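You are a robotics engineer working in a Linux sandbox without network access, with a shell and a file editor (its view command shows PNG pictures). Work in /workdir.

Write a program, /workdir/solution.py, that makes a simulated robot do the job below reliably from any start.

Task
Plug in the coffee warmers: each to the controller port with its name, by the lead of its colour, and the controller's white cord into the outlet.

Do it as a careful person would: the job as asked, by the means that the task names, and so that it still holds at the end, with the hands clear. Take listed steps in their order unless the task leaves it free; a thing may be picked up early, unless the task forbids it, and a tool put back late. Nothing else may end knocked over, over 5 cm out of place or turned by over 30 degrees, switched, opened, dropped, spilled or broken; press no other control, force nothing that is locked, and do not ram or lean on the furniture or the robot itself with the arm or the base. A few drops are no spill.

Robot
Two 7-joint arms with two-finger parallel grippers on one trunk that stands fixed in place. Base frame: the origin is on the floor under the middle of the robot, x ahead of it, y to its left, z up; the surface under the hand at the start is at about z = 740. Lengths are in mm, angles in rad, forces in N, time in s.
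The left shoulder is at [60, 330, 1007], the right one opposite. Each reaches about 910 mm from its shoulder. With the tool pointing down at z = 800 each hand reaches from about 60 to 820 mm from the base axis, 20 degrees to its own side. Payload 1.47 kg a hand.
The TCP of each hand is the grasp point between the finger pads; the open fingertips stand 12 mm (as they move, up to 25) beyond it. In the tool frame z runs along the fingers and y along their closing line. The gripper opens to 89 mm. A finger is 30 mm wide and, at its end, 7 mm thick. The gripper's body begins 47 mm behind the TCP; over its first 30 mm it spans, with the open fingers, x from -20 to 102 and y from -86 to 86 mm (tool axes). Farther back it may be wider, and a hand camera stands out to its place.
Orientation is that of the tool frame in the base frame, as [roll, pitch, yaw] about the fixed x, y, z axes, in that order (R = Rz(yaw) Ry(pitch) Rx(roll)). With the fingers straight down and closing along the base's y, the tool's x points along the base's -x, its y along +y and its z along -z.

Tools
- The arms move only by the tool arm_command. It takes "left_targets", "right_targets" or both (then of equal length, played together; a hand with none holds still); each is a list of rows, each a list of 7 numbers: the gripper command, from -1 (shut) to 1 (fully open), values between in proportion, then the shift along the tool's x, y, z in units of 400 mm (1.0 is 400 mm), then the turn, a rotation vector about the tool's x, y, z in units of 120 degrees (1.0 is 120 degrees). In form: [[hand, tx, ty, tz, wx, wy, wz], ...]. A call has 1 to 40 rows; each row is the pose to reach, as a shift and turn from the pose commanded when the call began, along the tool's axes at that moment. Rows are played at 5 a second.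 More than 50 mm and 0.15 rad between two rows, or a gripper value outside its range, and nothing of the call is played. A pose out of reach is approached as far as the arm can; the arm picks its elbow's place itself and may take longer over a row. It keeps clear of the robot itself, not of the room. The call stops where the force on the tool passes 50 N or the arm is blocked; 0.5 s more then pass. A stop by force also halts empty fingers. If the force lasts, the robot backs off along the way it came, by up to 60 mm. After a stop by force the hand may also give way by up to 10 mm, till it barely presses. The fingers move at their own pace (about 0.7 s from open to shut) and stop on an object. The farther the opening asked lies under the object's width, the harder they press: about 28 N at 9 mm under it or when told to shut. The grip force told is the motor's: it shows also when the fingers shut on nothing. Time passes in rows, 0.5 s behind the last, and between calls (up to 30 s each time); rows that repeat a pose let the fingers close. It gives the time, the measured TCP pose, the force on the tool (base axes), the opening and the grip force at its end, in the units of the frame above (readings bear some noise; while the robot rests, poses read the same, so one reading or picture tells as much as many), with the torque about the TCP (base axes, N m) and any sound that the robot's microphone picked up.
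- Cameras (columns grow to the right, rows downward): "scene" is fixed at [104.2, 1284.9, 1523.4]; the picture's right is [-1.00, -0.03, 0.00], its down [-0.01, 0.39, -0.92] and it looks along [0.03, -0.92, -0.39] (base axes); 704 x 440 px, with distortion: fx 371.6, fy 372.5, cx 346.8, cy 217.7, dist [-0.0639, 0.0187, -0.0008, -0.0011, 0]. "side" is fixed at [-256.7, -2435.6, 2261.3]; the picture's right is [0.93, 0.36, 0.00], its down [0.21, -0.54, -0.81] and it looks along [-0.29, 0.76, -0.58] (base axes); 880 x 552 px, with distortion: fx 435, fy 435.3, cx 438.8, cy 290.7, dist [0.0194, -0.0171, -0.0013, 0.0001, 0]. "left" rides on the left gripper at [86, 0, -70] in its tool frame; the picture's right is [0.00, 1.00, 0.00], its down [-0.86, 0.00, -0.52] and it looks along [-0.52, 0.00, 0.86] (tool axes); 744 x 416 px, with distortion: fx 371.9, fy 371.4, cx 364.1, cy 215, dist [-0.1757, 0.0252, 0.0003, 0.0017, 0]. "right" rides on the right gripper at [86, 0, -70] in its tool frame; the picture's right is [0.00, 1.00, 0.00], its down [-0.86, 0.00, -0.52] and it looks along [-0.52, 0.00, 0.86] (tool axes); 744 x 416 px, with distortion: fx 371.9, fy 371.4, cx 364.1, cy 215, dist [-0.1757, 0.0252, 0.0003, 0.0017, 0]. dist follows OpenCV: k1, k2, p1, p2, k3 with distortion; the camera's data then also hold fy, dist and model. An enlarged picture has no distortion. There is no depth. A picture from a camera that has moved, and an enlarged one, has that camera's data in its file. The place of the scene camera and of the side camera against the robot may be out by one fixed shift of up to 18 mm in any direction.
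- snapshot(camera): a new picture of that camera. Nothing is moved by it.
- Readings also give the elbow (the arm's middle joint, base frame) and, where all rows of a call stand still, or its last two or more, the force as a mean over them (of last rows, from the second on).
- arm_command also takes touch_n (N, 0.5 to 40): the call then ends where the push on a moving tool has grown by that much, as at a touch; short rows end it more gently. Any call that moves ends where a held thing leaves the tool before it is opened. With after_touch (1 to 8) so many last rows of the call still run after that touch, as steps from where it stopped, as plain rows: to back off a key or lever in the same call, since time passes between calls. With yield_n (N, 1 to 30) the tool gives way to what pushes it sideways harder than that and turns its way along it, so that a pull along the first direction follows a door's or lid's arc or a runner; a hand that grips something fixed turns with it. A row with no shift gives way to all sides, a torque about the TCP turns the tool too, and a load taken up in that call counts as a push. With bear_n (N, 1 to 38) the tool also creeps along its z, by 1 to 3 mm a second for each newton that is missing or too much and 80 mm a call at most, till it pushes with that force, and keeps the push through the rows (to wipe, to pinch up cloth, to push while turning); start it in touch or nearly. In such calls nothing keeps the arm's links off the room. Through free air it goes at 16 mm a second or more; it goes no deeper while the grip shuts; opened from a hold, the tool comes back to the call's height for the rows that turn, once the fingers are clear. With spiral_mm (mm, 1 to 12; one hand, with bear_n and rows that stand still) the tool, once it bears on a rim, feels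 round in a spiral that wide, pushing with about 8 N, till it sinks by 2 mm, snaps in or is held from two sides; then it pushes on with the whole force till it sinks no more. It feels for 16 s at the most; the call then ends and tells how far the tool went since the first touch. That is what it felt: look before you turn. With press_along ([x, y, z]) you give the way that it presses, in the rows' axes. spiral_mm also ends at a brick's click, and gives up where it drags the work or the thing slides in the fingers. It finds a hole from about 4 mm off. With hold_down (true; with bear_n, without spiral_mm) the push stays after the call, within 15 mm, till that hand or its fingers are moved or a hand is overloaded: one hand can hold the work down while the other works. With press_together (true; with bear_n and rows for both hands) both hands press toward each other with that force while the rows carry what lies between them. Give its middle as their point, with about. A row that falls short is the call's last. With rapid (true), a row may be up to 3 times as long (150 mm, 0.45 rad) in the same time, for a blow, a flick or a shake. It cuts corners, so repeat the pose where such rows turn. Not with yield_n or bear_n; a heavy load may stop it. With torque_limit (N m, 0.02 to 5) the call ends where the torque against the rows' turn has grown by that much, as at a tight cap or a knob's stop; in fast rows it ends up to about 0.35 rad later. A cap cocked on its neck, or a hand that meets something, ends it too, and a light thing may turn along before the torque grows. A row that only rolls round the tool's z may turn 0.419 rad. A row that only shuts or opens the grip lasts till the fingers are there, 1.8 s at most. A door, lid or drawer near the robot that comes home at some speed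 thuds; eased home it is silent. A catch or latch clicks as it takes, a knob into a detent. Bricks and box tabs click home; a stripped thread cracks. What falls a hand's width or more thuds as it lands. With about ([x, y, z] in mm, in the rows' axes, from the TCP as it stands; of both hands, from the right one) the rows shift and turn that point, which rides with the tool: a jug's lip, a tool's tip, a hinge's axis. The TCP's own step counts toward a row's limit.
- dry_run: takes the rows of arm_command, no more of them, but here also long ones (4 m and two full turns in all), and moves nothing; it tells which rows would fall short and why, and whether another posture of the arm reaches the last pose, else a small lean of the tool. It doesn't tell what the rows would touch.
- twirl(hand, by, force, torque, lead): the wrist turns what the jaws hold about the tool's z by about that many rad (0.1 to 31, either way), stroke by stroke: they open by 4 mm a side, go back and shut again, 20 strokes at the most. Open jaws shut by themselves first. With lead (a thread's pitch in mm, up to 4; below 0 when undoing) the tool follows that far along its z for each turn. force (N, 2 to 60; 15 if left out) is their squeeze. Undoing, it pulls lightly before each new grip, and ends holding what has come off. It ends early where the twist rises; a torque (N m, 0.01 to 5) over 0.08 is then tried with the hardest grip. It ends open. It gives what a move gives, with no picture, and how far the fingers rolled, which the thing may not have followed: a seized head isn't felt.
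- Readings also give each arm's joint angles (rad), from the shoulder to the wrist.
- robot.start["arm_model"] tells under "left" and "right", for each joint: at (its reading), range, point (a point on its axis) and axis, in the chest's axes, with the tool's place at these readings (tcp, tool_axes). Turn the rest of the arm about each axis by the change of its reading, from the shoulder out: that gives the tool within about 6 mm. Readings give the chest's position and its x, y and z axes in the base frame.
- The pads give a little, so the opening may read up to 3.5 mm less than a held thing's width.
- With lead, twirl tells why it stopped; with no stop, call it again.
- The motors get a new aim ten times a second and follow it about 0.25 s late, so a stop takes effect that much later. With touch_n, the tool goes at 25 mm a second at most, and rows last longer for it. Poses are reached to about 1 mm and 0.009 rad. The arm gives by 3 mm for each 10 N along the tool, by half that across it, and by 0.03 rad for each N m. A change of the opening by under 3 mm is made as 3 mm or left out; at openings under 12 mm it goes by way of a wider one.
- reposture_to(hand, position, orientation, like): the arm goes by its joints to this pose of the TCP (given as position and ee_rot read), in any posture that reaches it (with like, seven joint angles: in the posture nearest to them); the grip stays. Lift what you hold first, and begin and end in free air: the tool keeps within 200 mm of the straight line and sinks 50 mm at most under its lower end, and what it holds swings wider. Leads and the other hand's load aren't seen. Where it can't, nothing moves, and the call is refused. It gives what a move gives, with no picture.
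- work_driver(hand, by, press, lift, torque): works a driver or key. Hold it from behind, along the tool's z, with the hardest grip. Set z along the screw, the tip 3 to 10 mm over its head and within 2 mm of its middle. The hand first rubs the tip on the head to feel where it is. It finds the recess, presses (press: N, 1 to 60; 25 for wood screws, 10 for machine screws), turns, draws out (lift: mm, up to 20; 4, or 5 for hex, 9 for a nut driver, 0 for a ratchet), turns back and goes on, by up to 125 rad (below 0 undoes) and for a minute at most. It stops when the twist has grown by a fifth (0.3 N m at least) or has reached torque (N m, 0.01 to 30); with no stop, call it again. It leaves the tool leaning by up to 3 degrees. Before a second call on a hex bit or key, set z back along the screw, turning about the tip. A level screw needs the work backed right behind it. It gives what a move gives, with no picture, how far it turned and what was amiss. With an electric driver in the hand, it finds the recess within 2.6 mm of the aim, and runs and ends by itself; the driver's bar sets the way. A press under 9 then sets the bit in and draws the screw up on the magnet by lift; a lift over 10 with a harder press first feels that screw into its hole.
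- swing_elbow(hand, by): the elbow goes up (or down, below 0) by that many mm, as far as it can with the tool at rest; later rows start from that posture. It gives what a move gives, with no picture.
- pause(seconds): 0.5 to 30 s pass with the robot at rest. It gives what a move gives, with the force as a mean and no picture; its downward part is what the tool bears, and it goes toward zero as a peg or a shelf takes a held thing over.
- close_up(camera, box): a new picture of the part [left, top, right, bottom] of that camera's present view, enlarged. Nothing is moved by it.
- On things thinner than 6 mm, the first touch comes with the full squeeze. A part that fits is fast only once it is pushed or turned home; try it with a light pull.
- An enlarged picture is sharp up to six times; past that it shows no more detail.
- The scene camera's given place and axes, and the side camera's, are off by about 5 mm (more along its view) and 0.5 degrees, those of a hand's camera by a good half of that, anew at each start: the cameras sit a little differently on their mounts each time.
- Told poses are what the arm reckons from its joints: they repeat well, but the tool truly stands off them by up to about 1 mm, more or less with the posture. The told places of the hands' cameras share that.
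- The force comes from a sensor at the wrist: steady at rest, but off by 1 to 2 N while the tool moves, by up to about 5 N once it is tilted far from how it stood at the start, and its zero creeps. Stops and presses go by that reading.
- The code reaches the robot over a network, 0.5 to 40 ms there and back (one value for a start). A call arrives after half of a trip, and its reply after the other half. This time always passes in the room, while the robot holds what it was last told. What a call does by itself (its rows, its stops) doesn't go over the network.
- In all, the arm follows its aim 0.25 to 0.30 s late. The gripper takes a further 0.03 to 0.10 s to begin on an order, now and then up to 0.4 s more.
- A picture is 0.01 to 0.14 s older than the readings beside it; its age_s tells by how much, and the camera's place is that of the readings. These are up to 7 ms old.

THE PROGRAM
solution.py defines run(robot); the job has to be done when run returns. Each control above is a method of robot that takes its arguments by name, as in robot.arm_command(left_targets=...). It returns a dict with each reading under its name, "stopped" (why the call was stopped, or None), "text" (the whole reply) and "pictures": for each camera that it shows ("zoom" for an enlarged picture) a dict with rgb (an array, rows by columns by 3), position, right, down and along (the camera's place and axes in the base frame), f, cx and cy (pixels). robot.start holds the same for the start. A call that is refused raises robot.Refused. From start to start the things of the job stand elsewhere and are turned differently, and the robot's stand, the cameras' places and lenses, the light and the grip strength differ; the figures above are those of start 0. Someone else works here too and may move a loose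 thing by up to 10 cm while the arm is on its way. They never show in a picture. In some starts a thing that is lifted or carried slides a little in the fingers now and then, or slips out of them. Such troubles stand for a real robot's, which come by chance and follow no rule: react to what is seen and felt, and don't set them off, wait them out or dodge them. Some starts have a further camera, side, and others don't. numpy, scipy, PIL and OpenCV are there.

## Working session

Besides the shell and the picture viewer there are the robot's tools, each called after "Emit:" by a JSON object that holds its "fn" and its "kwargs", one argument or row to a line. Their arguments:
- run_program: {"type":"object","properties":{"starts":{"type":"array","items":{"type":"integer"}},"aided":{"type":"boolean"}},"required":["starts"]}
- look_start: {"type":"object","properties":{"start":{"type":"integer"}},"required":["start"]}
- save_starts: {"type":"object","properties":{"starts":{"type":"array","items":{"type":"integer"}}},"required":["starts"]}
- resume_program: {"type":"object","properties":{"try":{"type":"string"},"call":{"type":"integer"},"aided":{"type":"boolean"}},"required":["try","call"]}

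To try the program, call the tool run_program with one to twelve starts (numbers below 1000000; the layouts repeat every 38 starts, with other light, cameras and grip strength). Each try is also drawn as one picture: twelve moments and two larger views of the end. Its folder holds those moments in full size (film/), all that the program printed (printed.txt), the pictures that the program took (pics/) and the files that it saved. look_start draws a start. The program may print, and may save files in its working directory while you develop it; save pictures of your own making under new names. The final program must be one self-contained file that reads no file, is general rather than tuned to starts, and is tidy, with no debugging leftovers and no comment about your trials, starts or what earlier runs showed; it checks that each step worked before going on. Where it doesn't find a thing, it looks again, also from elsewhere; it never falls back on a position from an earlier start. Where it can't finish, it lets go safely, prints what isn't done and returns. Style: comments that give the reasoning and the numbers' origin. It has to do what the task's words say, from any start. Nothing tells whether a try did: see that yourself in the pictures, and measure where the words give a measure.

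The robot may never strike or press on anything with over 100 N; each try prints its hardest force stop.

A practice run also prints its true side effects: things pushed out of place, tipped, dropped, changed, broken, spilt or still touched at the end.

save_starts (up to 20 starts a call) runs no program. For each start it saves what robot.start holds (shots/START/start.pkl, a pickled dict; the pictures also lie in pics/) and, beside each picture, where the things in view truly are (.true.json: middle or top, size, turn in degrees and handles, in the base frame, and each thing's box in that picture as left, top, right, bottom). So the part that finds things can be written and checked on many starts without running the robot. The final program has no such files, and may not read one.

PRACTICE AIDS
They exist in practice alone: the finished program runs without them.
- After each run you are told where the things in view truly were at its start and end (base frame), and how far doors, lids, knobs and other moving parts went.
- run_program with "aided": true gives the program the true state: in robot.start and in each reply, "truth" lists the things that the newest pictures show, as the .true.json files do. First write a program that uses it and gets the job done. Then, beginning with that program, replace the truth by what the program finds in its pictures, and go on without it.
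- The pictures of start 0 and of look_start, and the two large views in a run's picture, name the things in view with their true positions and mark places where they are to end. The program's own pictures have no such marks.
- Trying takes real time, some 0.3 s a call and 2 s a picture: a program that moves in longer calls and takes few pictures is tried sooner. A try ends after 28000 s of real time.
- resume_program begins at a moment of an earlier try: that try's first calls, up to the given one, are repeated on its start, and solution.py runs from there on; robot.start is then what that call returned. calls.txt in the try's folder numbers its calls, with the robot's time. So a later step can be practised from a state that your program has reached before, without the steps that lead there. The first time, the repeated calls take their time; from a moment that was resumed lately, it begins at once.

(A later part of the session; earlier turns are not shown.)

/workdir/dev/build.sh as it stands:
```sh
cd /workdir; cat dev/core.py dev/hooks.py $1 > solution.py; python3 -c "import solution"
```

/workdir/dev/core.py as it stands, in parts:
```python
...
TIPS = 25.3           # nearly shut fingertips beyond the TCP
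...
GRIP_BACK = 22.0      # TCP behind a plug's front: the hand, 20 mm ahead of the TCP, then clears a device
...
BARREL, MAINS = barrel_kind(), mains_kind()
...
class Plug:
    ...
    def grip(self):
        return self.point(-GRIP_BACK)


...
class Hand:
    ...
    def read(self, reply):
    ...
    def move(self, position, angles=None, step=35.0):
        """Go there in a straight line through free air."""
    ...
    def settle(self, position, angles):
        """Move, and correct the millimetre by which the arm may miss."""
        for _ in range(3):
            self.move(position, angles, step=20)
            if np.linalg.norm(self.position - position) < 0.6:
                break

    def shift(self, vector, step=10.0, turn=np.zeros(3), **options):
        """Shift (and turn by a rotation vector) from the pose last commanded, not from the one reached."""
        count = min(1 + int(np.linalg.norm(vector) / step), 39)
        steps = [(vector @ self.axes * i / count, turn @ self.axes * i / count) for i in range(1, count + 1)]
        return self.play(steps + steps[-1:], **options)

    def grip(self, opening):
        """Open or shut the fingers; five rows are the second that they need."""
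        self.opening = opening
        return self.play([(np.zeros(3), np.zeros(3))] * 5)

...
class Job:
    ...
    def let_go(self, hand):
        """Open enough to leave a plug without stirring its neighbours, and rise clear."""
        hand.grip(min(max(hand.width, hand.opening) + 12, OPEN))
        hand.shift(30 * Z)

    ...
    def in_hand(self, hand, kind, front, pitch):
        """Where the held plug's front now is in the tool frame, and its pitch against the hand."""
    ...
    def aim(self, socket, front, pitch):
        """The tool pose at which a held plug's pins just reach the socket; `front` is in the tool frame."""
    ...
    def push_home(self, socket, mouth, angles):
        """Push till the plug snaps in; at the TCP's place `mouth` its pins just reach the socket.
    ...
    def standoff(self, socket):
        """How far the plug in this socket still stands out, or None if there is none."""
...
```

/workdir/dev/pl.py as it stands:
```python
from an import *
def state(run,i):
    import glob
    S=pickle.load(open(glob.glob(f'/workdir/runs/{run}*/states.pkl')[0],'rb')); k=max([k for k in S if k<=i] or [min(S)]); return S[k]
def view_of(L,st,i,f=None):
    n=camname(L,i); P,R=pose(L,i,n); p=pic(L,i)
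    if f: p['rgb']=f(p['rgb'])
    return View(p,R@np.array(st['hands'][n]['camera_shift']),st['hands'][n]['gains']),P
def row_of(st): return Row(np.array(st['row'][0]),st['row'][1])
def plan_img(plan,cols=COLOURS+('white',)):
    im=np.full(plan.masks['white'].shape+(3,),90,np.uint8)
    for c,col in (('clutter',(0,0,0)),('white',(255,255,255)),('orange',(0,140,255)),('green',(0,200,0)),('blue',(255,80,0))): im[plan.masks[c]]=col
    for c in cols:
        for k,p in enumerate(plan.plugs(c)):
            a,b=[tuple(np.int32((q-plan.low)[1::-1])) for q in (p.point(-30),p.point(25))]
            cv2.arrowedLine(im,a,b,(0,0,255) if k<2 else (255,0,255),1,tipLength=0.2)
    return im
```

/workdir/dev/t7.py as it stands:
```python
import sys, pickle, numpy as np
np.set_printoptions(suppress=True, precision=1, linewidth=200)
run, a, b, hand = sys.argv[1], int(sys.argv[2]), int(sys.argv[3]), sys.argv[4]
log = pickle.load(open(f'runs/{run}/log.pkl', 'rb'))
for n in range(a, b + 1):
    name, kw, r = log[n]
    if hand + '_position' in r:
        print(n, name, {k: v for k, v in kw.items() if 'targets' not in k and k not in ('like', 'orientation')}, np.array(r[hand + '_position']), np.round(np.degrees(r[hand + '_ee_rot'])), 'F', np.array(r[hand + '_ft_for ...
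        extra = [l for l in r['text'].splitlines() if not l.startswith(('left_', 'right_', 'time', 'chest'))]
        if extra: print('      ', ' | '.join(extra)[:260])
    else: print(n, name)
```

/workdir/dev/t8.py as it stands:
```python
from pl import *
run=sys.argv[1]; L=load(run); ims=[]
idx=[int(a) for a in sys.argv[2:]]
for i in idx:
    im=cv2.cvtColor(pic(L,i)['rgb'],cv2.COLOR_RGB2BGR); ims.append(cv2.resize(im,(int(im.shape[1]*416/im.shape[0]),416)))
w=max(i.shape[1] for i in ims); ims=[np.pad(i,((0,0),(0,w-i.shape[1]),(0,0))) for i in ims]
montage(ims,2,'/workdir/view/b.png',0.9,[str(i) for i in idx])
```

```bash
cd /workdir && grep -n "push\|standoff\|press\|held\|setback" runs/033_start126/trace.txt | cut -c1-220; echo; grep -n "push\|standoff\|press\|held\|setback" runs/033_start124/trace.txt | cut -c1-220
```

```text
12:    held at [-22.7  -0.1  17.8] pitch 2.0
13:    push 0.9/-1 2.1/2 3.2/3 4.4/6 5.6/9 6.6/11 8.8/10*(0.3,1.0) 10.1/13 10.2/18 10.2/23 9.9/3 9.9/2
15:    standoff the controller's REGULAR port -0.1
24:    held at [-22.4   0.1  20.4] pitch 0.0
25:    push 3.9/-1 3.8/5 4.8/7 5.6/9 6.2/13 8.3/12 9.9/12*(0.2,-0.1) 10.7/16 10.7/21 10.4/2 10.6/3 10.5/1
27:    standoff the controller's HOT WATER port 0.0
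35:    held at [-21.9  -0.2  17.2] pitch 8.4
36:    push 2.1/0 2.7/5 3.3/8 4.2/11 4.5/15 5.0/20 5.1/23 5.7/26 6.2/28 6.3/33 6.8/37 9.1/36 11.2/36 11.8/39 14.5/38 14.3/8 14.0/-3
38:    standoff the controller's DECAF port 4.5
39:    push 6.6/0 6.9/5 7.2/10 7.4/14 7.6/16 7.9/20 8.1/25 8.2/29 8.1/33 8.3/37 8.7/40 8.9/43 8.7/14 8.3/5 8.2/2 8.3/1
40:    [press_home 162] 
42:    standoff the controller's DECAF port 1.6
61:    held at [-9.8  0.1 19.4] pitch 0.0
63:setback: the orange plug was laid down to be gripped anew
73:    held at [-22.7   0.1  19.1] pitch 0.5
74:    push 3.9/-0 3.8/3 5.0/6 5.5/8 6.6/11 9.7/9*(-0.5,-0.9) 10.4/8 10.9/15 10.8/21 10.6/1
76:    standoff the warmer's HOT WATER port 0.2
85:    held at [-23.2   0.1  19.1] pitch 0.3
86:    push 4.3/0 4.2/4 5.3/6 6.2/10 6.7/12 8.2/13 10.3/13*(-1.0,-0.7) 11.1/17 11.1/20 11.1/26 10.9/4 11.0/2
88:    standoff the warmer's DECAF port 0.8
96:    held at [-22.6  -0.2  18.7] pitch 0.6
97:    push 2.7/-1 2.9/4 3.8/7 4.5/10 5.7/14 6.2/17 6.6/20 9.7/17*(-0.3,-0.3) 10.9/19 11.0/25 10.8/4 10.7/1
99:    standoff the warmer's REGULAR port -0.1
107:    held at [-23.3  -0.1  11.1] pitch -0.5
108:    push 9.0/-0 9.4/2 10.3/7 12.3/7 13.7/9 14.4/12 15.4/14 16.4/18 18.5/16 20.6/16*(-0.1,0.1) 20.9/23 20.6/1
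110:    standoff the outlet -0.7
112:    standoff the warmer's REGULAR port 0.1
114:    standoff the warmer's DECAF port 0.2
116:    standoff the warmer's HOT WATER port 0.9
118:    standoff the controller's REGULAR port 0.3
120:    standoff the controller's HOT WATER port -0.3
122:    standoff the controller's DECAF port 1.5
124:    standoff the outlet -0.6

13:    held at [-24.6   0.2  18.5] pitch -0.1
14:    push 1.9/-1 1.9/4 2.3/6 3.6/10 4.0/13 4.3/15 4.8/17 5.7/22 9.0/17*(0.1,0.5) 9.5/21 9.2/3 9.1/2
16:    standoff the controller's REGULAR port 1.0
25:    held at [-23.9  -0.1  19. ] pitch 1.0
26:    push 1.2/-1 2.5/2 3.6/4 4.4/7 5.3/10 6.2/12 8.1/13 9.5/13*(0.3,-0.1) 10.3/17 10.3/23 10.1/2
28:    standoff the controller's DECAF port 0.5
37:    held at [-23.1   0.1  15.9] pitch 1.5
38:    push 2.3/-0 2.6/4 3.2/6 4.4/10 5.4/14 5.9/16 6.0/18 6.4/22 10.4/17*(0.7,-0.0) 10.5/20 10.5/27 10.4/3 10.4/3 10.5/1
40:    standoff the controller's HOT WATER port 0.2
50:    held at [-21.9   0.1  18.7] pitch 0.5
51:    push 2.6/-1 2.6/2 2.9/7 3.6/10 4.6/14 5.0/15 5.7/19 6.3/22 9.9/17*(-0.9,0.1) 10.1/22 9.8/3 9.8/2 9.9/1
53:    standoff the warmer's HOT WATER port -0.1
62:    held at [-20.7   0.1  18.3] pitch 0.7
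63:    push 2.3/-0 2.5/4 3.1/6 4.2/10 5.3/13 5.7/16 6.2/19 9.5/15*(-0.6,0.2) 10.1/20 9.9/2
65:    standoff the warmer's DECAF port -0.8
73:    held at [-20.8   0.2  18.8] pitch 1.0
74:    push 2.8/-1 3.3/5 3.5/6 4.9/10 5.7/14 6.2/15 6.6/20 9.9/14*(-0.3,-0.2) 10.3/19 10.3/24 10.1/4 10.2/3 10.2/2
76:    standoff the warmer's REGULAR port -0.3
84:    held at [-23.    0.2  11.6] pitch -0.1
85:    push 8.6/-1 8.5/4 9.1/7 11.3/7 12.3/9 13.6/13 13.8/14 15.0/18 15.5/21 16.2/24 20.1/18*(0.6,-0.3) 20.2/24 20.1/3 20.0/2 20.0/1
87:    standoff the outlet 0.6
89:    standoff the warmer's REGULAR port -0.2
91:    standoff the warmer's DECAF port 0.0
93:    standoff the warmer's HOT WATER port -0.4
95:    standoff the controller's REGULAR port 0.2
97:    standoff the controller's HOT WATER port 0.2
99:    standoff the controller's DECAF port 2.2
101:    standoff the outlet 0.1
```

View /workdir/runs/033_start124/film.png

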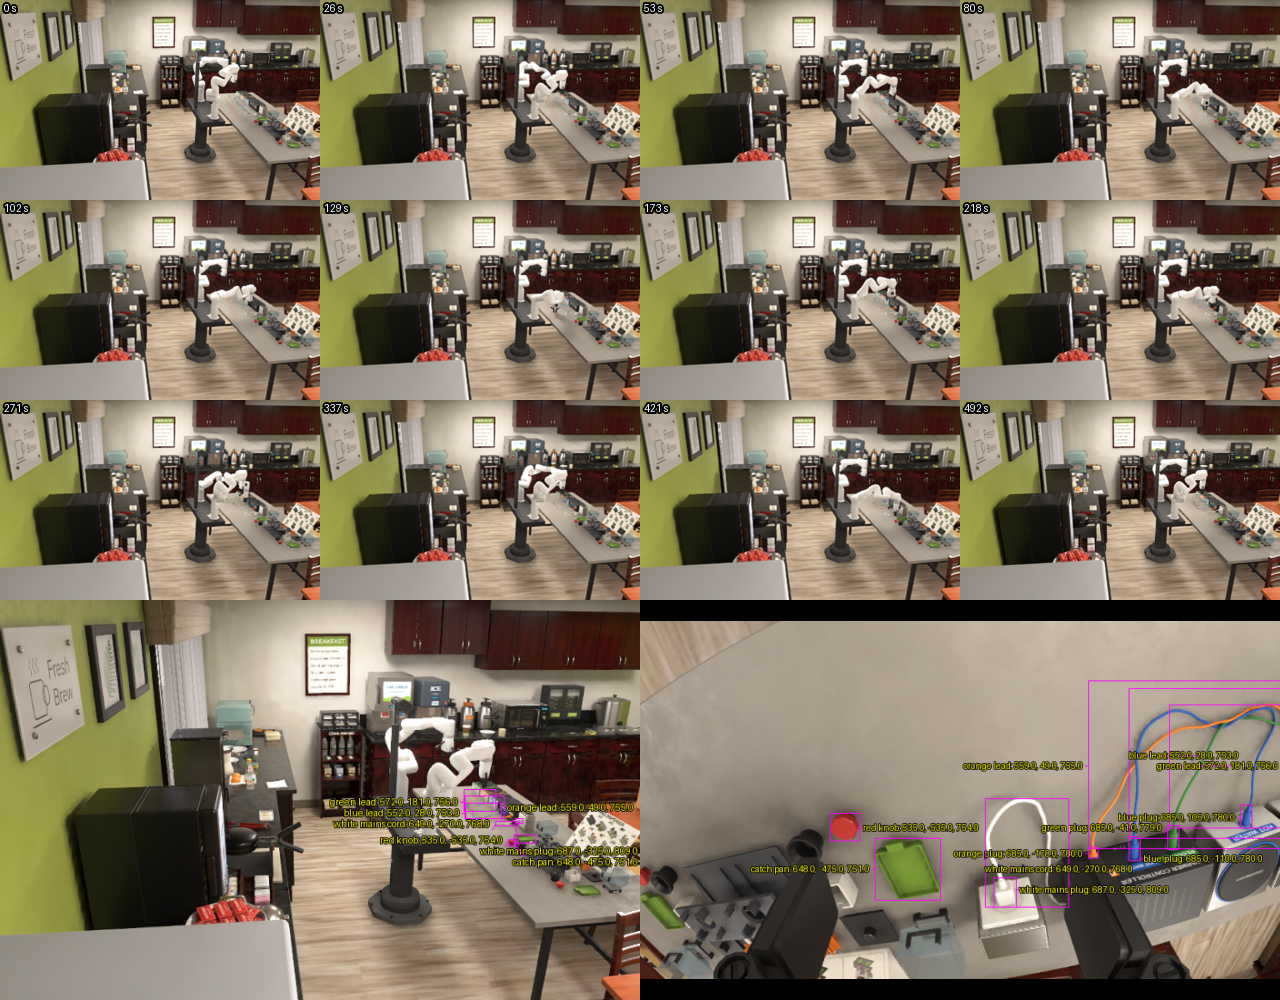

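```bash
cd /workdir && sed -n 27,43p runs/033_start126/trace.txt | cut -c1-200; python dev/t7.py 033_start126 128 186 right | grep -v "joints allow" | cut -c1-125
```

```text
    standoff the controller's HOT WATER port 0.0
[call 116]
      rank orange gap 167 y -204 yaw -89 [0, 1, 0, 1, 0, 0]
    [lying 121] [ 532.8 -224.6  745.9] yaw -91.1 pitch 0.2 met 0.86 [0.86, 0.85, 0.82, 0.28] 
the controller's DECAF port: orange plug at [ 533. -225.], heading -91
    [lying 125] [ 533.9 -225.4  745.6] yaw -91.1 pitch -2.0 met 0.98 [0.98, 0.97, 0.55, 0.41, 0.98, 0.95, 0.8, 0.28] 
    [touch 132] -0.0 angles [-91.1   0.    0. ]
    [behind 138] [-0.3 -0.2  2.5  8.4] strength 0.51 
    held at [-21.9  -0.2  17.2] pitch 8.4
    push 2.1/0 2.7/5 3.3/8 4.2/11 4.5/15 5.0/20 5.1/23 5.7/26 6.2/28 6.3/33 6.8/37 9.1/36 11.2/36 11.8/39 14.5/38 14.3/8 14.0/-3
    [behind 162] [-1.7 -0.2  0.4  2.3] strength 0.60 
    standoff the controller's DECAF port 4.5
    push 6.6/0 6.9/5 7.2/10 7.4/14 7.6/16 7.9/20 8.1/25 8.2/29 8.1/33 8.3/37 8.7/40 8.9/43 8.7/14 8.3/5 8.2/2 8.3/1
    [press_home 162] 
    [behind 188] [ 1.2 -0.2  0.4 -2.6] strength 0.50 
    standoff the controller's DECAF port 1.6
[call 188]
128 arm_command {'touch_n': 6} [ 534.5 -203.5  782.8] [-180.    0.   89.] F [0.1 0.2 0. ] w 19.0 J [-0.81, 0.79, 1.16, 2.09, 
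129 arm_command {} [ 534.7 -203.5  784. ] [-180.    0.   89.] F [-0.1  0.1  0.1] w 19.0 J [-0.81, 0.79, 1.16, 2.09, -0.94, 0.
130 arm_command {} [ 534.1 -203.1  782.9] [180.   0.  89.] F [ 0.  -0.1 -0.1] w 19.0 J [-0.81, 0.79, 1.16, 2.1, -0.96, 0.92, 
131 arm_command {} [ 534.2 -203.1  782.8] [-180.    0.   89.] F [ 0.  -0.3 -0.3] w 19.0 J [-0.81, 0.79, 1.16, 2.09, -0.95, 0.
132 arm_command {'touch_n': 3} [ 534.4 -203.3  765.3] [-180.    0.   89.] F [-0.4  0.   0.6] w 19.0 J [-0.78, 0.83, 1.12, 2.0
133 arm_command {} [ 534.4 -203.3  765.3] [-180.    0.   89.] F [-0.3 -0.3  0.2] w 12.9 J [-0.78, 0.83, 1.12, 2.09, -0.99, 0.
134 arm_command {} [ 534.2 -203.6  776.9] [-180.    0.   89.] F [-0.2  0.1 -0.8] w 12.9 J [-0.8, 0.81, 1.15, 2.09, -0.96, 0.9
135 arm_command {} [ 534.  -203.8  820.2] [-180.    0.   89.] F [-0.3  0.1 -0.5] w 12.9 J [-0.87, 0.74, 1.25, 2.08, -0.87, 0.
136 arm_command {} [ 624.  -277.8  820.2] [-180.   -0.  180.] F [-0.2  0.1 -0.4] w 13.3 J [-0.87, 1.05, 1.3, 1.74, -1.08, 1.2
137 arm_command {} [ 645.6 -278.2  799.8] [-180.   -0. -180.] F [-0.3  0.1 -0.4] w 13.3 J [-0.8, 1.12, 1.25, 1.64, -1.12, 1.2
138 close_up
139 arm_command {} [ 664.9 -278.3  796.4] [180.  -3. 180.] F [-0.3 -0.1 -0.3] w 13.3 J [-0.7, 1.16, 1.22, 1.48, -1.08, 1.32, 
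140 arm_command {} [ 665.8 -278.3  797.4] [-180.   -3. -180.] F [-0.1 -0.3 -0.2] w 13.3 J [-0.69, 1.16, 1.22, 1.46, -1.07, 1.
141 arm_command {} [ 664.9 -278.3  797.5] [-180.   -3.  180.] F [-0.2 -0.3 -0.4] w 13.3 J [-0.7, 1.15, 1.22, 1.48, -1.08, 1.3
142 arm_command {'touch_n': 4} [ 671.4 -277.9  796.5] [-180.   -3.  180.] F [-0.3  0.3 -0.2] w 13.3 J [-0.68, 1.16, 1.21, 1.4
143 arm_command {} [ 672.  -277.8  796.9] [180.  -3. 180.] F [-5.6 -0.5  1.4] w 13.3 J [-0.67, 1.17, 1.21, 1.43, -1.07, 1.35,
144 arm_command {} [ 672.6 -278.4  797. ] [-180.   -3. -180.] F [-7.8 -1.   0.6] w 13.3 J [-0.66, 1.17, 1.2, 1.42, -1.07, 1.3
145 arm_command {} [ 673.5 -278.1  796.9] [180.  -3. 180.] F [-11.2  -1.1   1.8] w 13.3 J [-0.66, 1.17, 1.2, 1.42, -1.06, 1.3
146 arm_command {} [ 673.8 -278.1  796.9] [-180.   -3. -180.] F [-15.3  -1.8   1.5] w 13.3 J [-0.66, 1.17, 1.2, 1.41, -1.06, 
147 arm_command {} [ 674.3 -278.   797.2] [-180.   -4.  180.] F [-19.7  -2.6   3.2] w 13.3 J [-0.65, 1.17, 1.2, 1.4, -1.06, 1
148 arm_command {} [ 674.4 -278.1  797. ] [-180.   -3. -180.] F [-23.   -2.    2.6] w 13.3 J [-0.66, 1.17, 1.2, 1.41, -1.06, 
149 arm_command {} [ 675.  -278.4  797.1] [-180.   -4. -180.] F [-26.2  -2.1   2.4] w 13.3 J [-0.65, 1.17, 1.2, 1.4, -1.06, 1
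150 arm_command {} [ 675.5 -278.2  796.9] [-180.   -3. -180.] F [-28.7  -2.5   1.7] w 13.3 J [-0.65, 1.17, 1.2, 1.41, -1.06, 
151 arm_command {} [ 675.6 -278.3  796.8] [-180.   -4. -180.] F [-32.8  -2.5   1.7] w 13.3 J [-0.65, 1.17, 1.2, 1.4, -1.06, 1
152 arm_command {} [ 676.1 -278.3  796.5] [ 180.   -3. -180.] F [-37.   -3.    2.5] w 13.3 J [-0.65, 1.17, 1.19, 1.4, -1.06, 
153 arm_command {} [ 678.4 -278.2  796.4] [ 180.   -3. -180.] F [-36.1  -1.5  -0.4] w 13.3 J [-0.64, 1.18, 1.19, 1.38, -1.06,
154 arm_command {} [ 680.5 -278.1  796.5] [-180.   -3. -180.] F [-36.3  -1.5  -0.2] w 13.3 J [-0.63, 1.18, 1.19, 1.37, -1.06,
155 arm_command {} [ 681.1 -278.2  796.3] [ 180.   -3. -180.] F [-38.9  -1.5  -1.1] w 12.9 J [-0.64, 1.18, 1.19, 1.38, -1.06,
156 arm_command {} [ 683.8 -278.3  796.3] [180.  -1. 180.] F [-38.6  -0.8  -3.4] w 12.9 J [-0.65, 1.17, 1.19, 1.4, -1.08, 1.3
157 arm_command {} [ 683.6 -278.4  796.5] [180.  -2. 180.] F [-8.5  1.8 -6. ] w 12.9 J [-0.65, 1.17, 1.19, 1.4, -1.07, 1.32, 
158 arm_command {} [ 683.3 -278.4  796.6] [180.  -2. 180.] F [ 3.1  5.9 -9.7] w 12.9 J [-0.64, 1.17, 1.19, 1.39, -1.06, 1.33,
159 arm_command {} [ 683.3 -278.4  796.7] [180.  -2. 180.] F [-0.5 -0.2  0. ] w 24.8 J [-0.64, 1.17, 1.18, 1.39, -1.06, 1.33,
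160 arm_command {} [ 684.7 -280.3  831.6] [-180.   -2.  180.] F [-1.2 -0.6 -0.3] w 24.8 J [-0.64, 1.11, 1.21, 1.37, -1.02, 1.
161 arm_command {} [ 614.5 -278.2  834.7] [-180.    0.  180.] F [-0.1 -0.1 -0.3] w 88.7 J [-0.9, 1.0, 1.32, 1.78, -1.04, 1.25
162 close_up
163 arm_command {} [ 648.9 -278.8  836. ] [ 180.   -0. -180.] F [-0.2 -0.2  0. ] w 26.5 J [-0.79, 1.04, 1.26, 1.61, -1.03, 1.
164 arm_command {} [ 647.8 -278.8  796.8] [ 180.   -0. -180.] F [-0.2 -0.4  0.1] w 26.5 J [-0.78, 1.09, 1.21, 1.63, -1.08, 1.
165 arm_command {} [ 649.  -277.8  795.3] [ 180.   -0. -180.] F [ 0.1 -0.4 -0.1] w 26.5 J [-0.77, 1.09, 1.2, 1.63, -1.08, 1.2
166 arm_command {} [ 648.2 -278.6  796.3] [180.   0. 180.] F [-0.5  0.1 -0.1] w 26.5 J [-0.78, 1.1, 1.22, 1.64, -1.09, 1.22, 
167 arm_command {} [ 648.2 -278.6  796.3] [180.   0. 180.] F [-0.6  0.4 -0.2] w 9.2 J [-0.78, 1.1, 1.22, 1.64, -1.09, 1.22, -
168 arm_command {'touch_n': 4} [ 653.  -278.8  796.6] [180.   0. 180.] F [-0.9 -0.1  0.1] w 9.2 J [-0.77, 1.1, 1.21, 1.62, -1
169 arm_command {} [ 653.3 -278.5  796.9] [-180.   -0. -180.] F [-5.7 -0.3  1.1] w 9.2 J [-0.76, 1.1, 1.21, 1.6, -1.09, 1.24,
170 arm_command {} [ 653.6 -278.5  796.8] [-180.   -1. -180.] F [-10.4  -1.3   1.7] w 9.2 J [-0.75, 1.1, 1.21, 1.59, -1.08, 1
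171 arm_command {} [ 653.8 -278.3  796.4] [ 180.   -0. -180.] F [-14.1  -0.6   1.1] w 9.5 J [-0.76, 1.11, 1.21, 1.6, -1.08, 1
172 arm_command {} [ 654.  -278.2  796.4] [ 180.   -1. -180.] F [-16.8  -0.9   1.9] w 9.5 J [-0.75, 1.11, 1.21, 1.59, -1.08, 
173 arm_command {} [ 654.3 -277.6  796.3] [-180.   -0. -180.] F [-20.4  -1.2   1.7] w 9.5 J [-0.75, 1.1, 1.2, 1.59, -1.08, 1.
174 arm_command {} [ 654.5 -277.5  796.3] [-180.   -1. -180.] F [-25.3  -0.9   1.8] w 9.9 J [-0.74, 1.11, 1.2, 1.58, -1.08, 1
175 arm_command {} [ 654.6 -277.2  796.1] [-180.   -1. -180.] F [-29.3  -1.3   2.2] w 9.9 J [-0.75, 1.11, 1.2, 1.58, -1.08, 1
176 arm_command {} [ 654.5 -276.5  796. ] [-180.   -0. -180.] F [-33.2  -0.6   2.1] w 9.9 J [-0.74, 1.1, 1.2, 1.59, -1.08, 1.
177 arm_command {} [ 654.7 -276.1  795.8] [-180.   -0. -180.] F [-37.8  -0.9   3.6] w 9.9 J [-0.74, 1.1, 1.2, 1.59, -1.08, 1.
178 arm_command {} [ 655.1 -275.9  795.9] [-180.   -0. -180.] F [-40.3   0.4   1.7] w 10.5 J [-0.74, 1.11, 1.2, 1.59, -1.08, 
179 arm_command {} [ 655.3 -275.7  796. ] [-180.   -0. -180.] F [-43.6  -0.1   2.8] w 10.5 J [-0.74, 1.11, 1.2, 1.58, -1.08, 
180 arm_command {} [ 655.1 -277.   797.6] [180.   2. 179.] F [-14.5   2.4  -1.8] w 9.9 J [-0.78, 1.09, 1.21, 1.63, -1.09, 1.1
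181 arm_command {} [ 654.7 -278.1  799.3] [180.   1. 180.] F [-5.7  1.8 -1.3] w 9.5 J [-0.77, 1.09, 1.21, 1.63, -1.09, 1.2, -
182 arm_command {} [ 654.6 -279.5  800. ] [180.   1. 180.] F [-3.   1.2 -0.9] w 9.5 J [-0.77, 1.09, 1.21, 1.62, -1.08, 1.22, 
183 arm_command {} [ 654.7 -279.8  800.1] [ 180.    0. -180.] F [-1.3  0.9 -0.4] w 9.2 J [-0.76, 1.09, 1.2, 1.6, -1.07, 1.23,
184 arm_command {} [ 653.2 -279.9  800.2] [ 180.    0. -180.] F [ 0.   0.5 -0.3] w 9.2 J [-0.77, 1.09, 1.21, 1.61, -1.07, 1.2
185 arm_command {} [ 653.2 -279.9  800.2] [ 180.    0. -180.] F [-0.1  0.4 -0.1] w 22.4 J [-0.77, 1.09, 1.21, 1.61, -1.07, 1.
186 arm_command {} [ 652.8 -279.4  830.4] [ 180.    0. -180.] F [-0.4  0.3  0. ] w 22.4 J [-0.78, 1.04, 1.24, 1.6, -1.03, 1.2
```

```bash
cd /workdir && dev/py dev/t8.py 033_start126 138 162 188 116; grep -h "held at" runs/0[23]*/trace.txt | awk '{print $NF}' | sort -n | awk '{a[NR]=$1} END{print NR, a[1],a[2],a[3],a[4],a[5],a[int(NR/2)],a[NR-9],a[NR-8],a[NR-7],a[NR-6],a[NR-5],a[NR-4],a[NR-3],a[NR-2],a[NR-1],a[NR]}'; python - <<'EOF'
import glob,re
rows=[]
for d in sorted(glob.glob('/workdir/runs/0[123][0-9]_*')):
    if int(d.split('/')[-1][:3])<14: continue
    try: T=open(d+'/trace.txt').read()
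    except: continue
    for m in re.finditer(r'held at \[(.*?)\] pitch (\S+)\n\s+push (.*)',T):
        f=[float(x) for x in m[1].split()]; p=float(m[2]); s=m[3]
        pre=s.split('*')[0]
        top=max(int(x) for x in re.findall(r'/(-?\d+)',pre))
        rows.append((p,d[-12:],f,top,'*' in s))
rows.sort(key=lambda r:-r[0])
for r in rows[:14]: print(r)
print('...')
for r in rows[-10:]: print(r)
print('top forces'); 
for r in sorted(rows,key=lambda r:-r[3])[:10]: print(r)
EOF
```

```text
375 -5.7 -5.1 -3.6 -3.5 -3.4 0.5 4.8 5.0 5.5 5.6 6.0 6.6 7.1 8.4 16.7 23.1
(8.4, '033_start126', [-21.9, -0.2, 17.2], 39, False)
(7.1, '/029_start86', [-21.7, 0.1, 15.8], 18, True)
(6.6, '/029_start80', [-23.1, 0.4, 18.3], 9, True)
(6.0, '/029_start94', [-24.4, 0.2, 17.1], 18, True)
(5.6, '033_start118', [-20.1, 0.2, 17.7], 16, True)
(5.5, '/022_start13', [-22.3, 0.2, 17.0], 15, True)
(5.0, '/023_start48', [-24.0, 0.1, 17.8], 17, True)
(4.8, 's/014_start7', [-22.9, 0.1, 17.9], 10, True)
(4.8, '/023_start42', [-22.8, 0.7, 15.4], 18, True)
(4.7, 's/014_start6', [-21.9, -0.2, 17.7], 16, True)
(4.6, '/023_start48', [-23.2, -0.1, 17.8], 10, True)
(4.5, '020_start117', [-24.2, -0.0, 16.9], 12, True)
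(4.5, '/022_start13', [-21.8, -0.0, 17.2], 11, True)
(4.5, '/029_start85', [-25.0, 0.2, 17.1], 11, True)
...
(-1.6, '/022_start12', [-21.5, -0.1, 19.7], 17, True)
(-1.6, '/022_start12', [-21.3, 0.4, 18.0], 9, True)
(-1.8, '/029_start94', [-24.9, 0.4, 19.4], 14, True)
(-2.0, '033_start119', [-23.0, 0.1, 14.1], 18, True)
(-2.1, '/029_start82', [-20.1, 0.5, 18.8], 19, True)
(-3.4, '/029_start88', [-22.5, 0.5, 20.0], 20, False)
(-3.5, '/030_start88', [-22.3, 0.2, 20.3], 18, True)
(-3.6, '033_start132', [-21.2, 0.3, 21.1], 12, True)
(-4.1, '/016_start43', [-22.8, -0.1, 19.5], 18, True)
(-5.1, '/022_start18', [-21.8, 0.7, 21.6], 14, True)
top forces
(8.4, '033_start126', [-21.9, -0.2, 17.2], 39, False)
(-0.5, '/023_start55', [-24.2, 0.5, 11.3], 36, True)
(0.0, '/023_start44', [-23.1, -0.2, 11.1], 27, True)
(1.1, '020_start117', [-22.6, 0.3, 11.1], 26, True)
(0.5, '/021_start44', [-23.6, -0.1, 11.2], 26, True)
(-0.4, '/023_start50', [-24.3, 0.0, 11.6], 26, True)
(0.5, '/029_start93', [-23.4, 0.2, 11.1], 25, True)
(0.4, '020_start123', [-22.8, -0.2, 10.6], 25, True)
(-0.1, '/022_start12', [-23.4, 0.2, 10.7], 25, True)
(-0.2, '/029_start86', [-23.2, 0.0, 11.3], 25, True)
```

View /workdir/view/b.png

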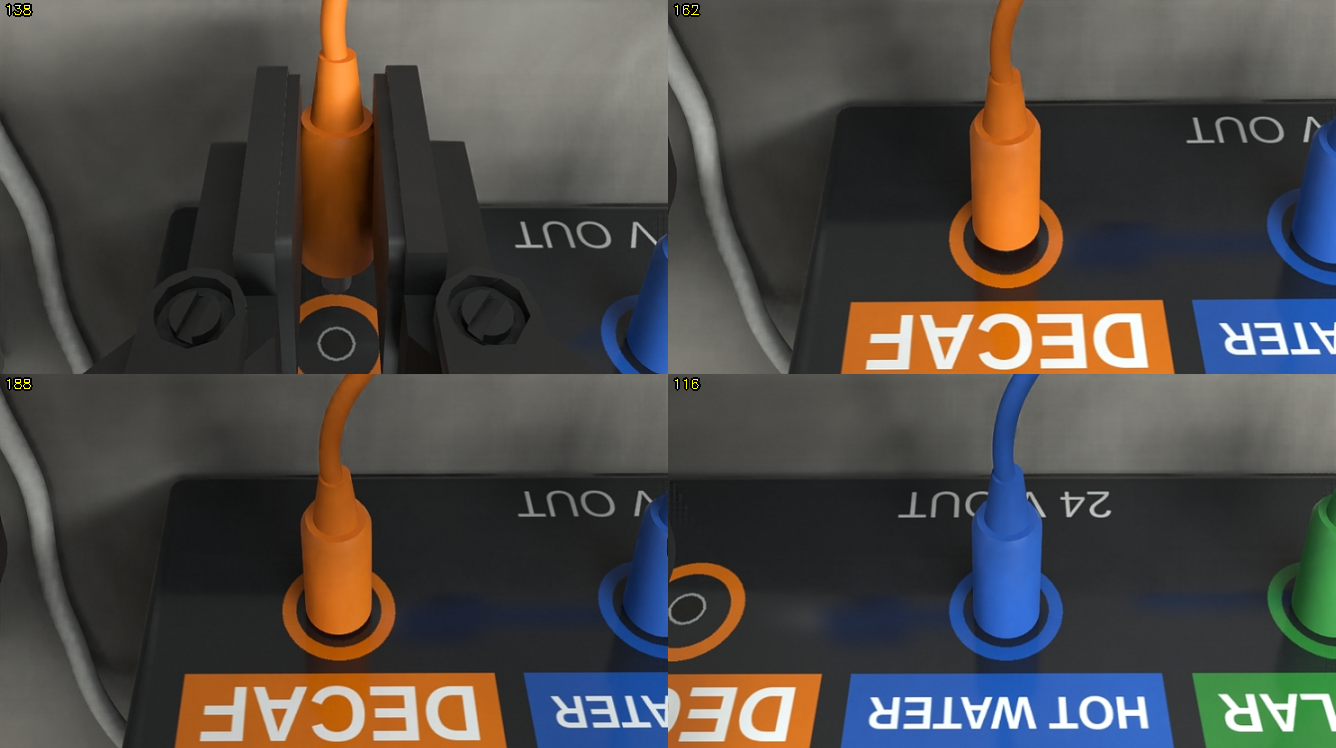

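```bash
cd /workdir && cat > dev/x2.py <<'EOF'

def _exp(s):
    socket = next(k for k in s.sockets if k.colour == 'orange' and k.device == 'controller'); hand = socket.hand
    for rep in range(2):
        front = np.array([-GRIP_BACK - 2, 0, TIPS - BARREL.width / 2])
        mouth, angles = s.aim(socket, front, 0)
        position = mouth + (BARREL.pins - socket.standoff) * s.row.inward
        hand.opening = 25
        hand.move(position + 40 * Z, angles); hand.settle(position, angles); hand.grip(0)
        out = []
        for i in range(14):
            hand.shift(-2 * s.row.inward); out.append(f'{(hand.position - mouth)[0]:.1f}/{hand.force[0]:.0f}')
        print('pull', *out, hand.width)
        hand.move(mouth - 22 * s.row.inward, angles)
        front, pitch = s.in_hand(hand, BARREL, front, 0)
        mouth, angles = s.aim(socket, front, pitch)
        hand.settle(mouth - 4 * s.row.inward, angles)
        s.push_home(socket, mouth, angles)
        s.let_go(hand)
        socket.standoff = s.standoff(socket)
Job.run = _exp
EOF
dev/py dev/resume.py 033_start126 188 dev/x2.py
```

```text
033_start126 188
```

Emit:
{"fn": "resume_program", "kwargs": {
  "try": "033_start126",
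  "call": 188
}}

```text
start 126: the program ran to its end; ended at 344 s after 80 calls; force stops 0; side effects: none; picture: runs/034_start126/film.png
truly, at the start (base frame, mm): green lead middle [571.0, 25.0, 743.0]; green plug middle [575.0, 336.0, 746.0], turned 180.0 degrees; green plug middle [564.0, -287.0, 746.0], turned -173.0 degrees; orange lead middle [543.0, 104.0, 743.0]; orange plug middle [557.0, 418.0, 746.0], turned -12.0 degrees; orange plug middle [534.0, -210.0, 746.0], turned 179.0 degrees; blue lead middle [656.0, 63.0, 743.0]; blue plug middle [676.0, 374.0, 746.0], turned -11.0 degrees; blue plug middle [638.0, -248.0, 746.0], turned 180.0 degrees; white mains cord middle [626.0, -383.0, 746.0]; white mains plug middle [608.0, -464.0, 754.0], turned -90.0 degrees
truly, at the end (base frame, mm): green lead middle [554.0, -22.0, 750.0]; green plug middle [565.0, 258.0, 746.0], turned 177.0 degrees; green plug middle [685.0, -142.0, 780.0], turned -173.0 degrees; orange lead middle [569.0, -18.0, 749.0]; orange plug middle [558.0, 300.0, 746.0], turned 177.0 degrees; orange plug middle [685.0, -278.0, 780.0], turned -77.0 degrees; blue lead middle [624.0, 44.0, 748.0]; blue plug middle [674.0, 352.0, 746.0], turned 171.0 degrees; blue plug middle [685.0, -210.0, 780.0], turned 94.0 degrees; white mains cord middle [626.0, -383.0, 746.0]; white mains plug middle [608.0, -464.0, 754.0], turned -90.0 degrees; catch pan middle [648.0, -575.0, 751.0], turned -90.0 degrees; clear hopper middle [796.0, -575.0, 793.0], turned -90.0 degrees; red knob middle [535.0, -635.0, 754.0], turned -90.0 degrees; wheel housing middle [655.0, -715.0, 760.0], turned -90.0 degrees; black chute middle [555.0, -715.0, 759.0], turned -90.0 degrees
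    [ 239 heard: pop ]
[cpu] 2 pics 5
```

```bash
cd /workdir && cat $(ls -d runs/* | tail -1)/trace.txt | cut -c1-250
```

```text
pull 8.0/5 7.9/10 7.4/15 0.1/-0 -2.3/-0 -4.5/-0 -5.3/-0 -7.6/-0 -9.7/-0 -11.6/-0 -14.0/-0 -16.0/0 -17.9/-0 -20.0/-0 12.9
    [behind 209] [ 0.6  0.1  0.7 -1.5] strength 0.54 
    held at [-24.6   0.1  18.1] pitch -1.5
    push 2.3/0 3.0/5 3.7/8 4.5/11 4.8/12 5.9/17 6.4/19 9.4/16*(0.3,0.4) 10.4/18 10.5/24 10.3/3 10.3/3 10.3/-1
    [behind 229] [ 2.8  0.2  0.6 -1.2] strength 0.57 
    standoff the controller's DECAF port -0.3
    [ 239 heard: pop ]
pull 9.4/5 9.3/10 9.0/15 7.0/15 -0.5/-0 -2.3/-0 -4.4/-0 -6.1/-0 -8.2/0 -10.2/0 -12.0/0 -14.5/-1 -15.8/-1 -18.1/-0 12.9
    [behind 250] [ 1.3 -0.1  0.9  0.4] strength 0.53 
    held at [-25.3  -0.1  17.9] pitch 0.4
    push 2.7/0 3.1/5 4.1/7 4.9/10 5.4/14 6.2/16 7.1/21 9.7/15*(0.1,0.3) 10.6/18 10.8/24 10.6/4 10.6/2 10.7/1
    [behind 268] [ 2.7  0.3  0.6 -1.1] strength 0.57 
    standoff the controller's DECAF port -0.1
[cpu] 2 pics 5
```

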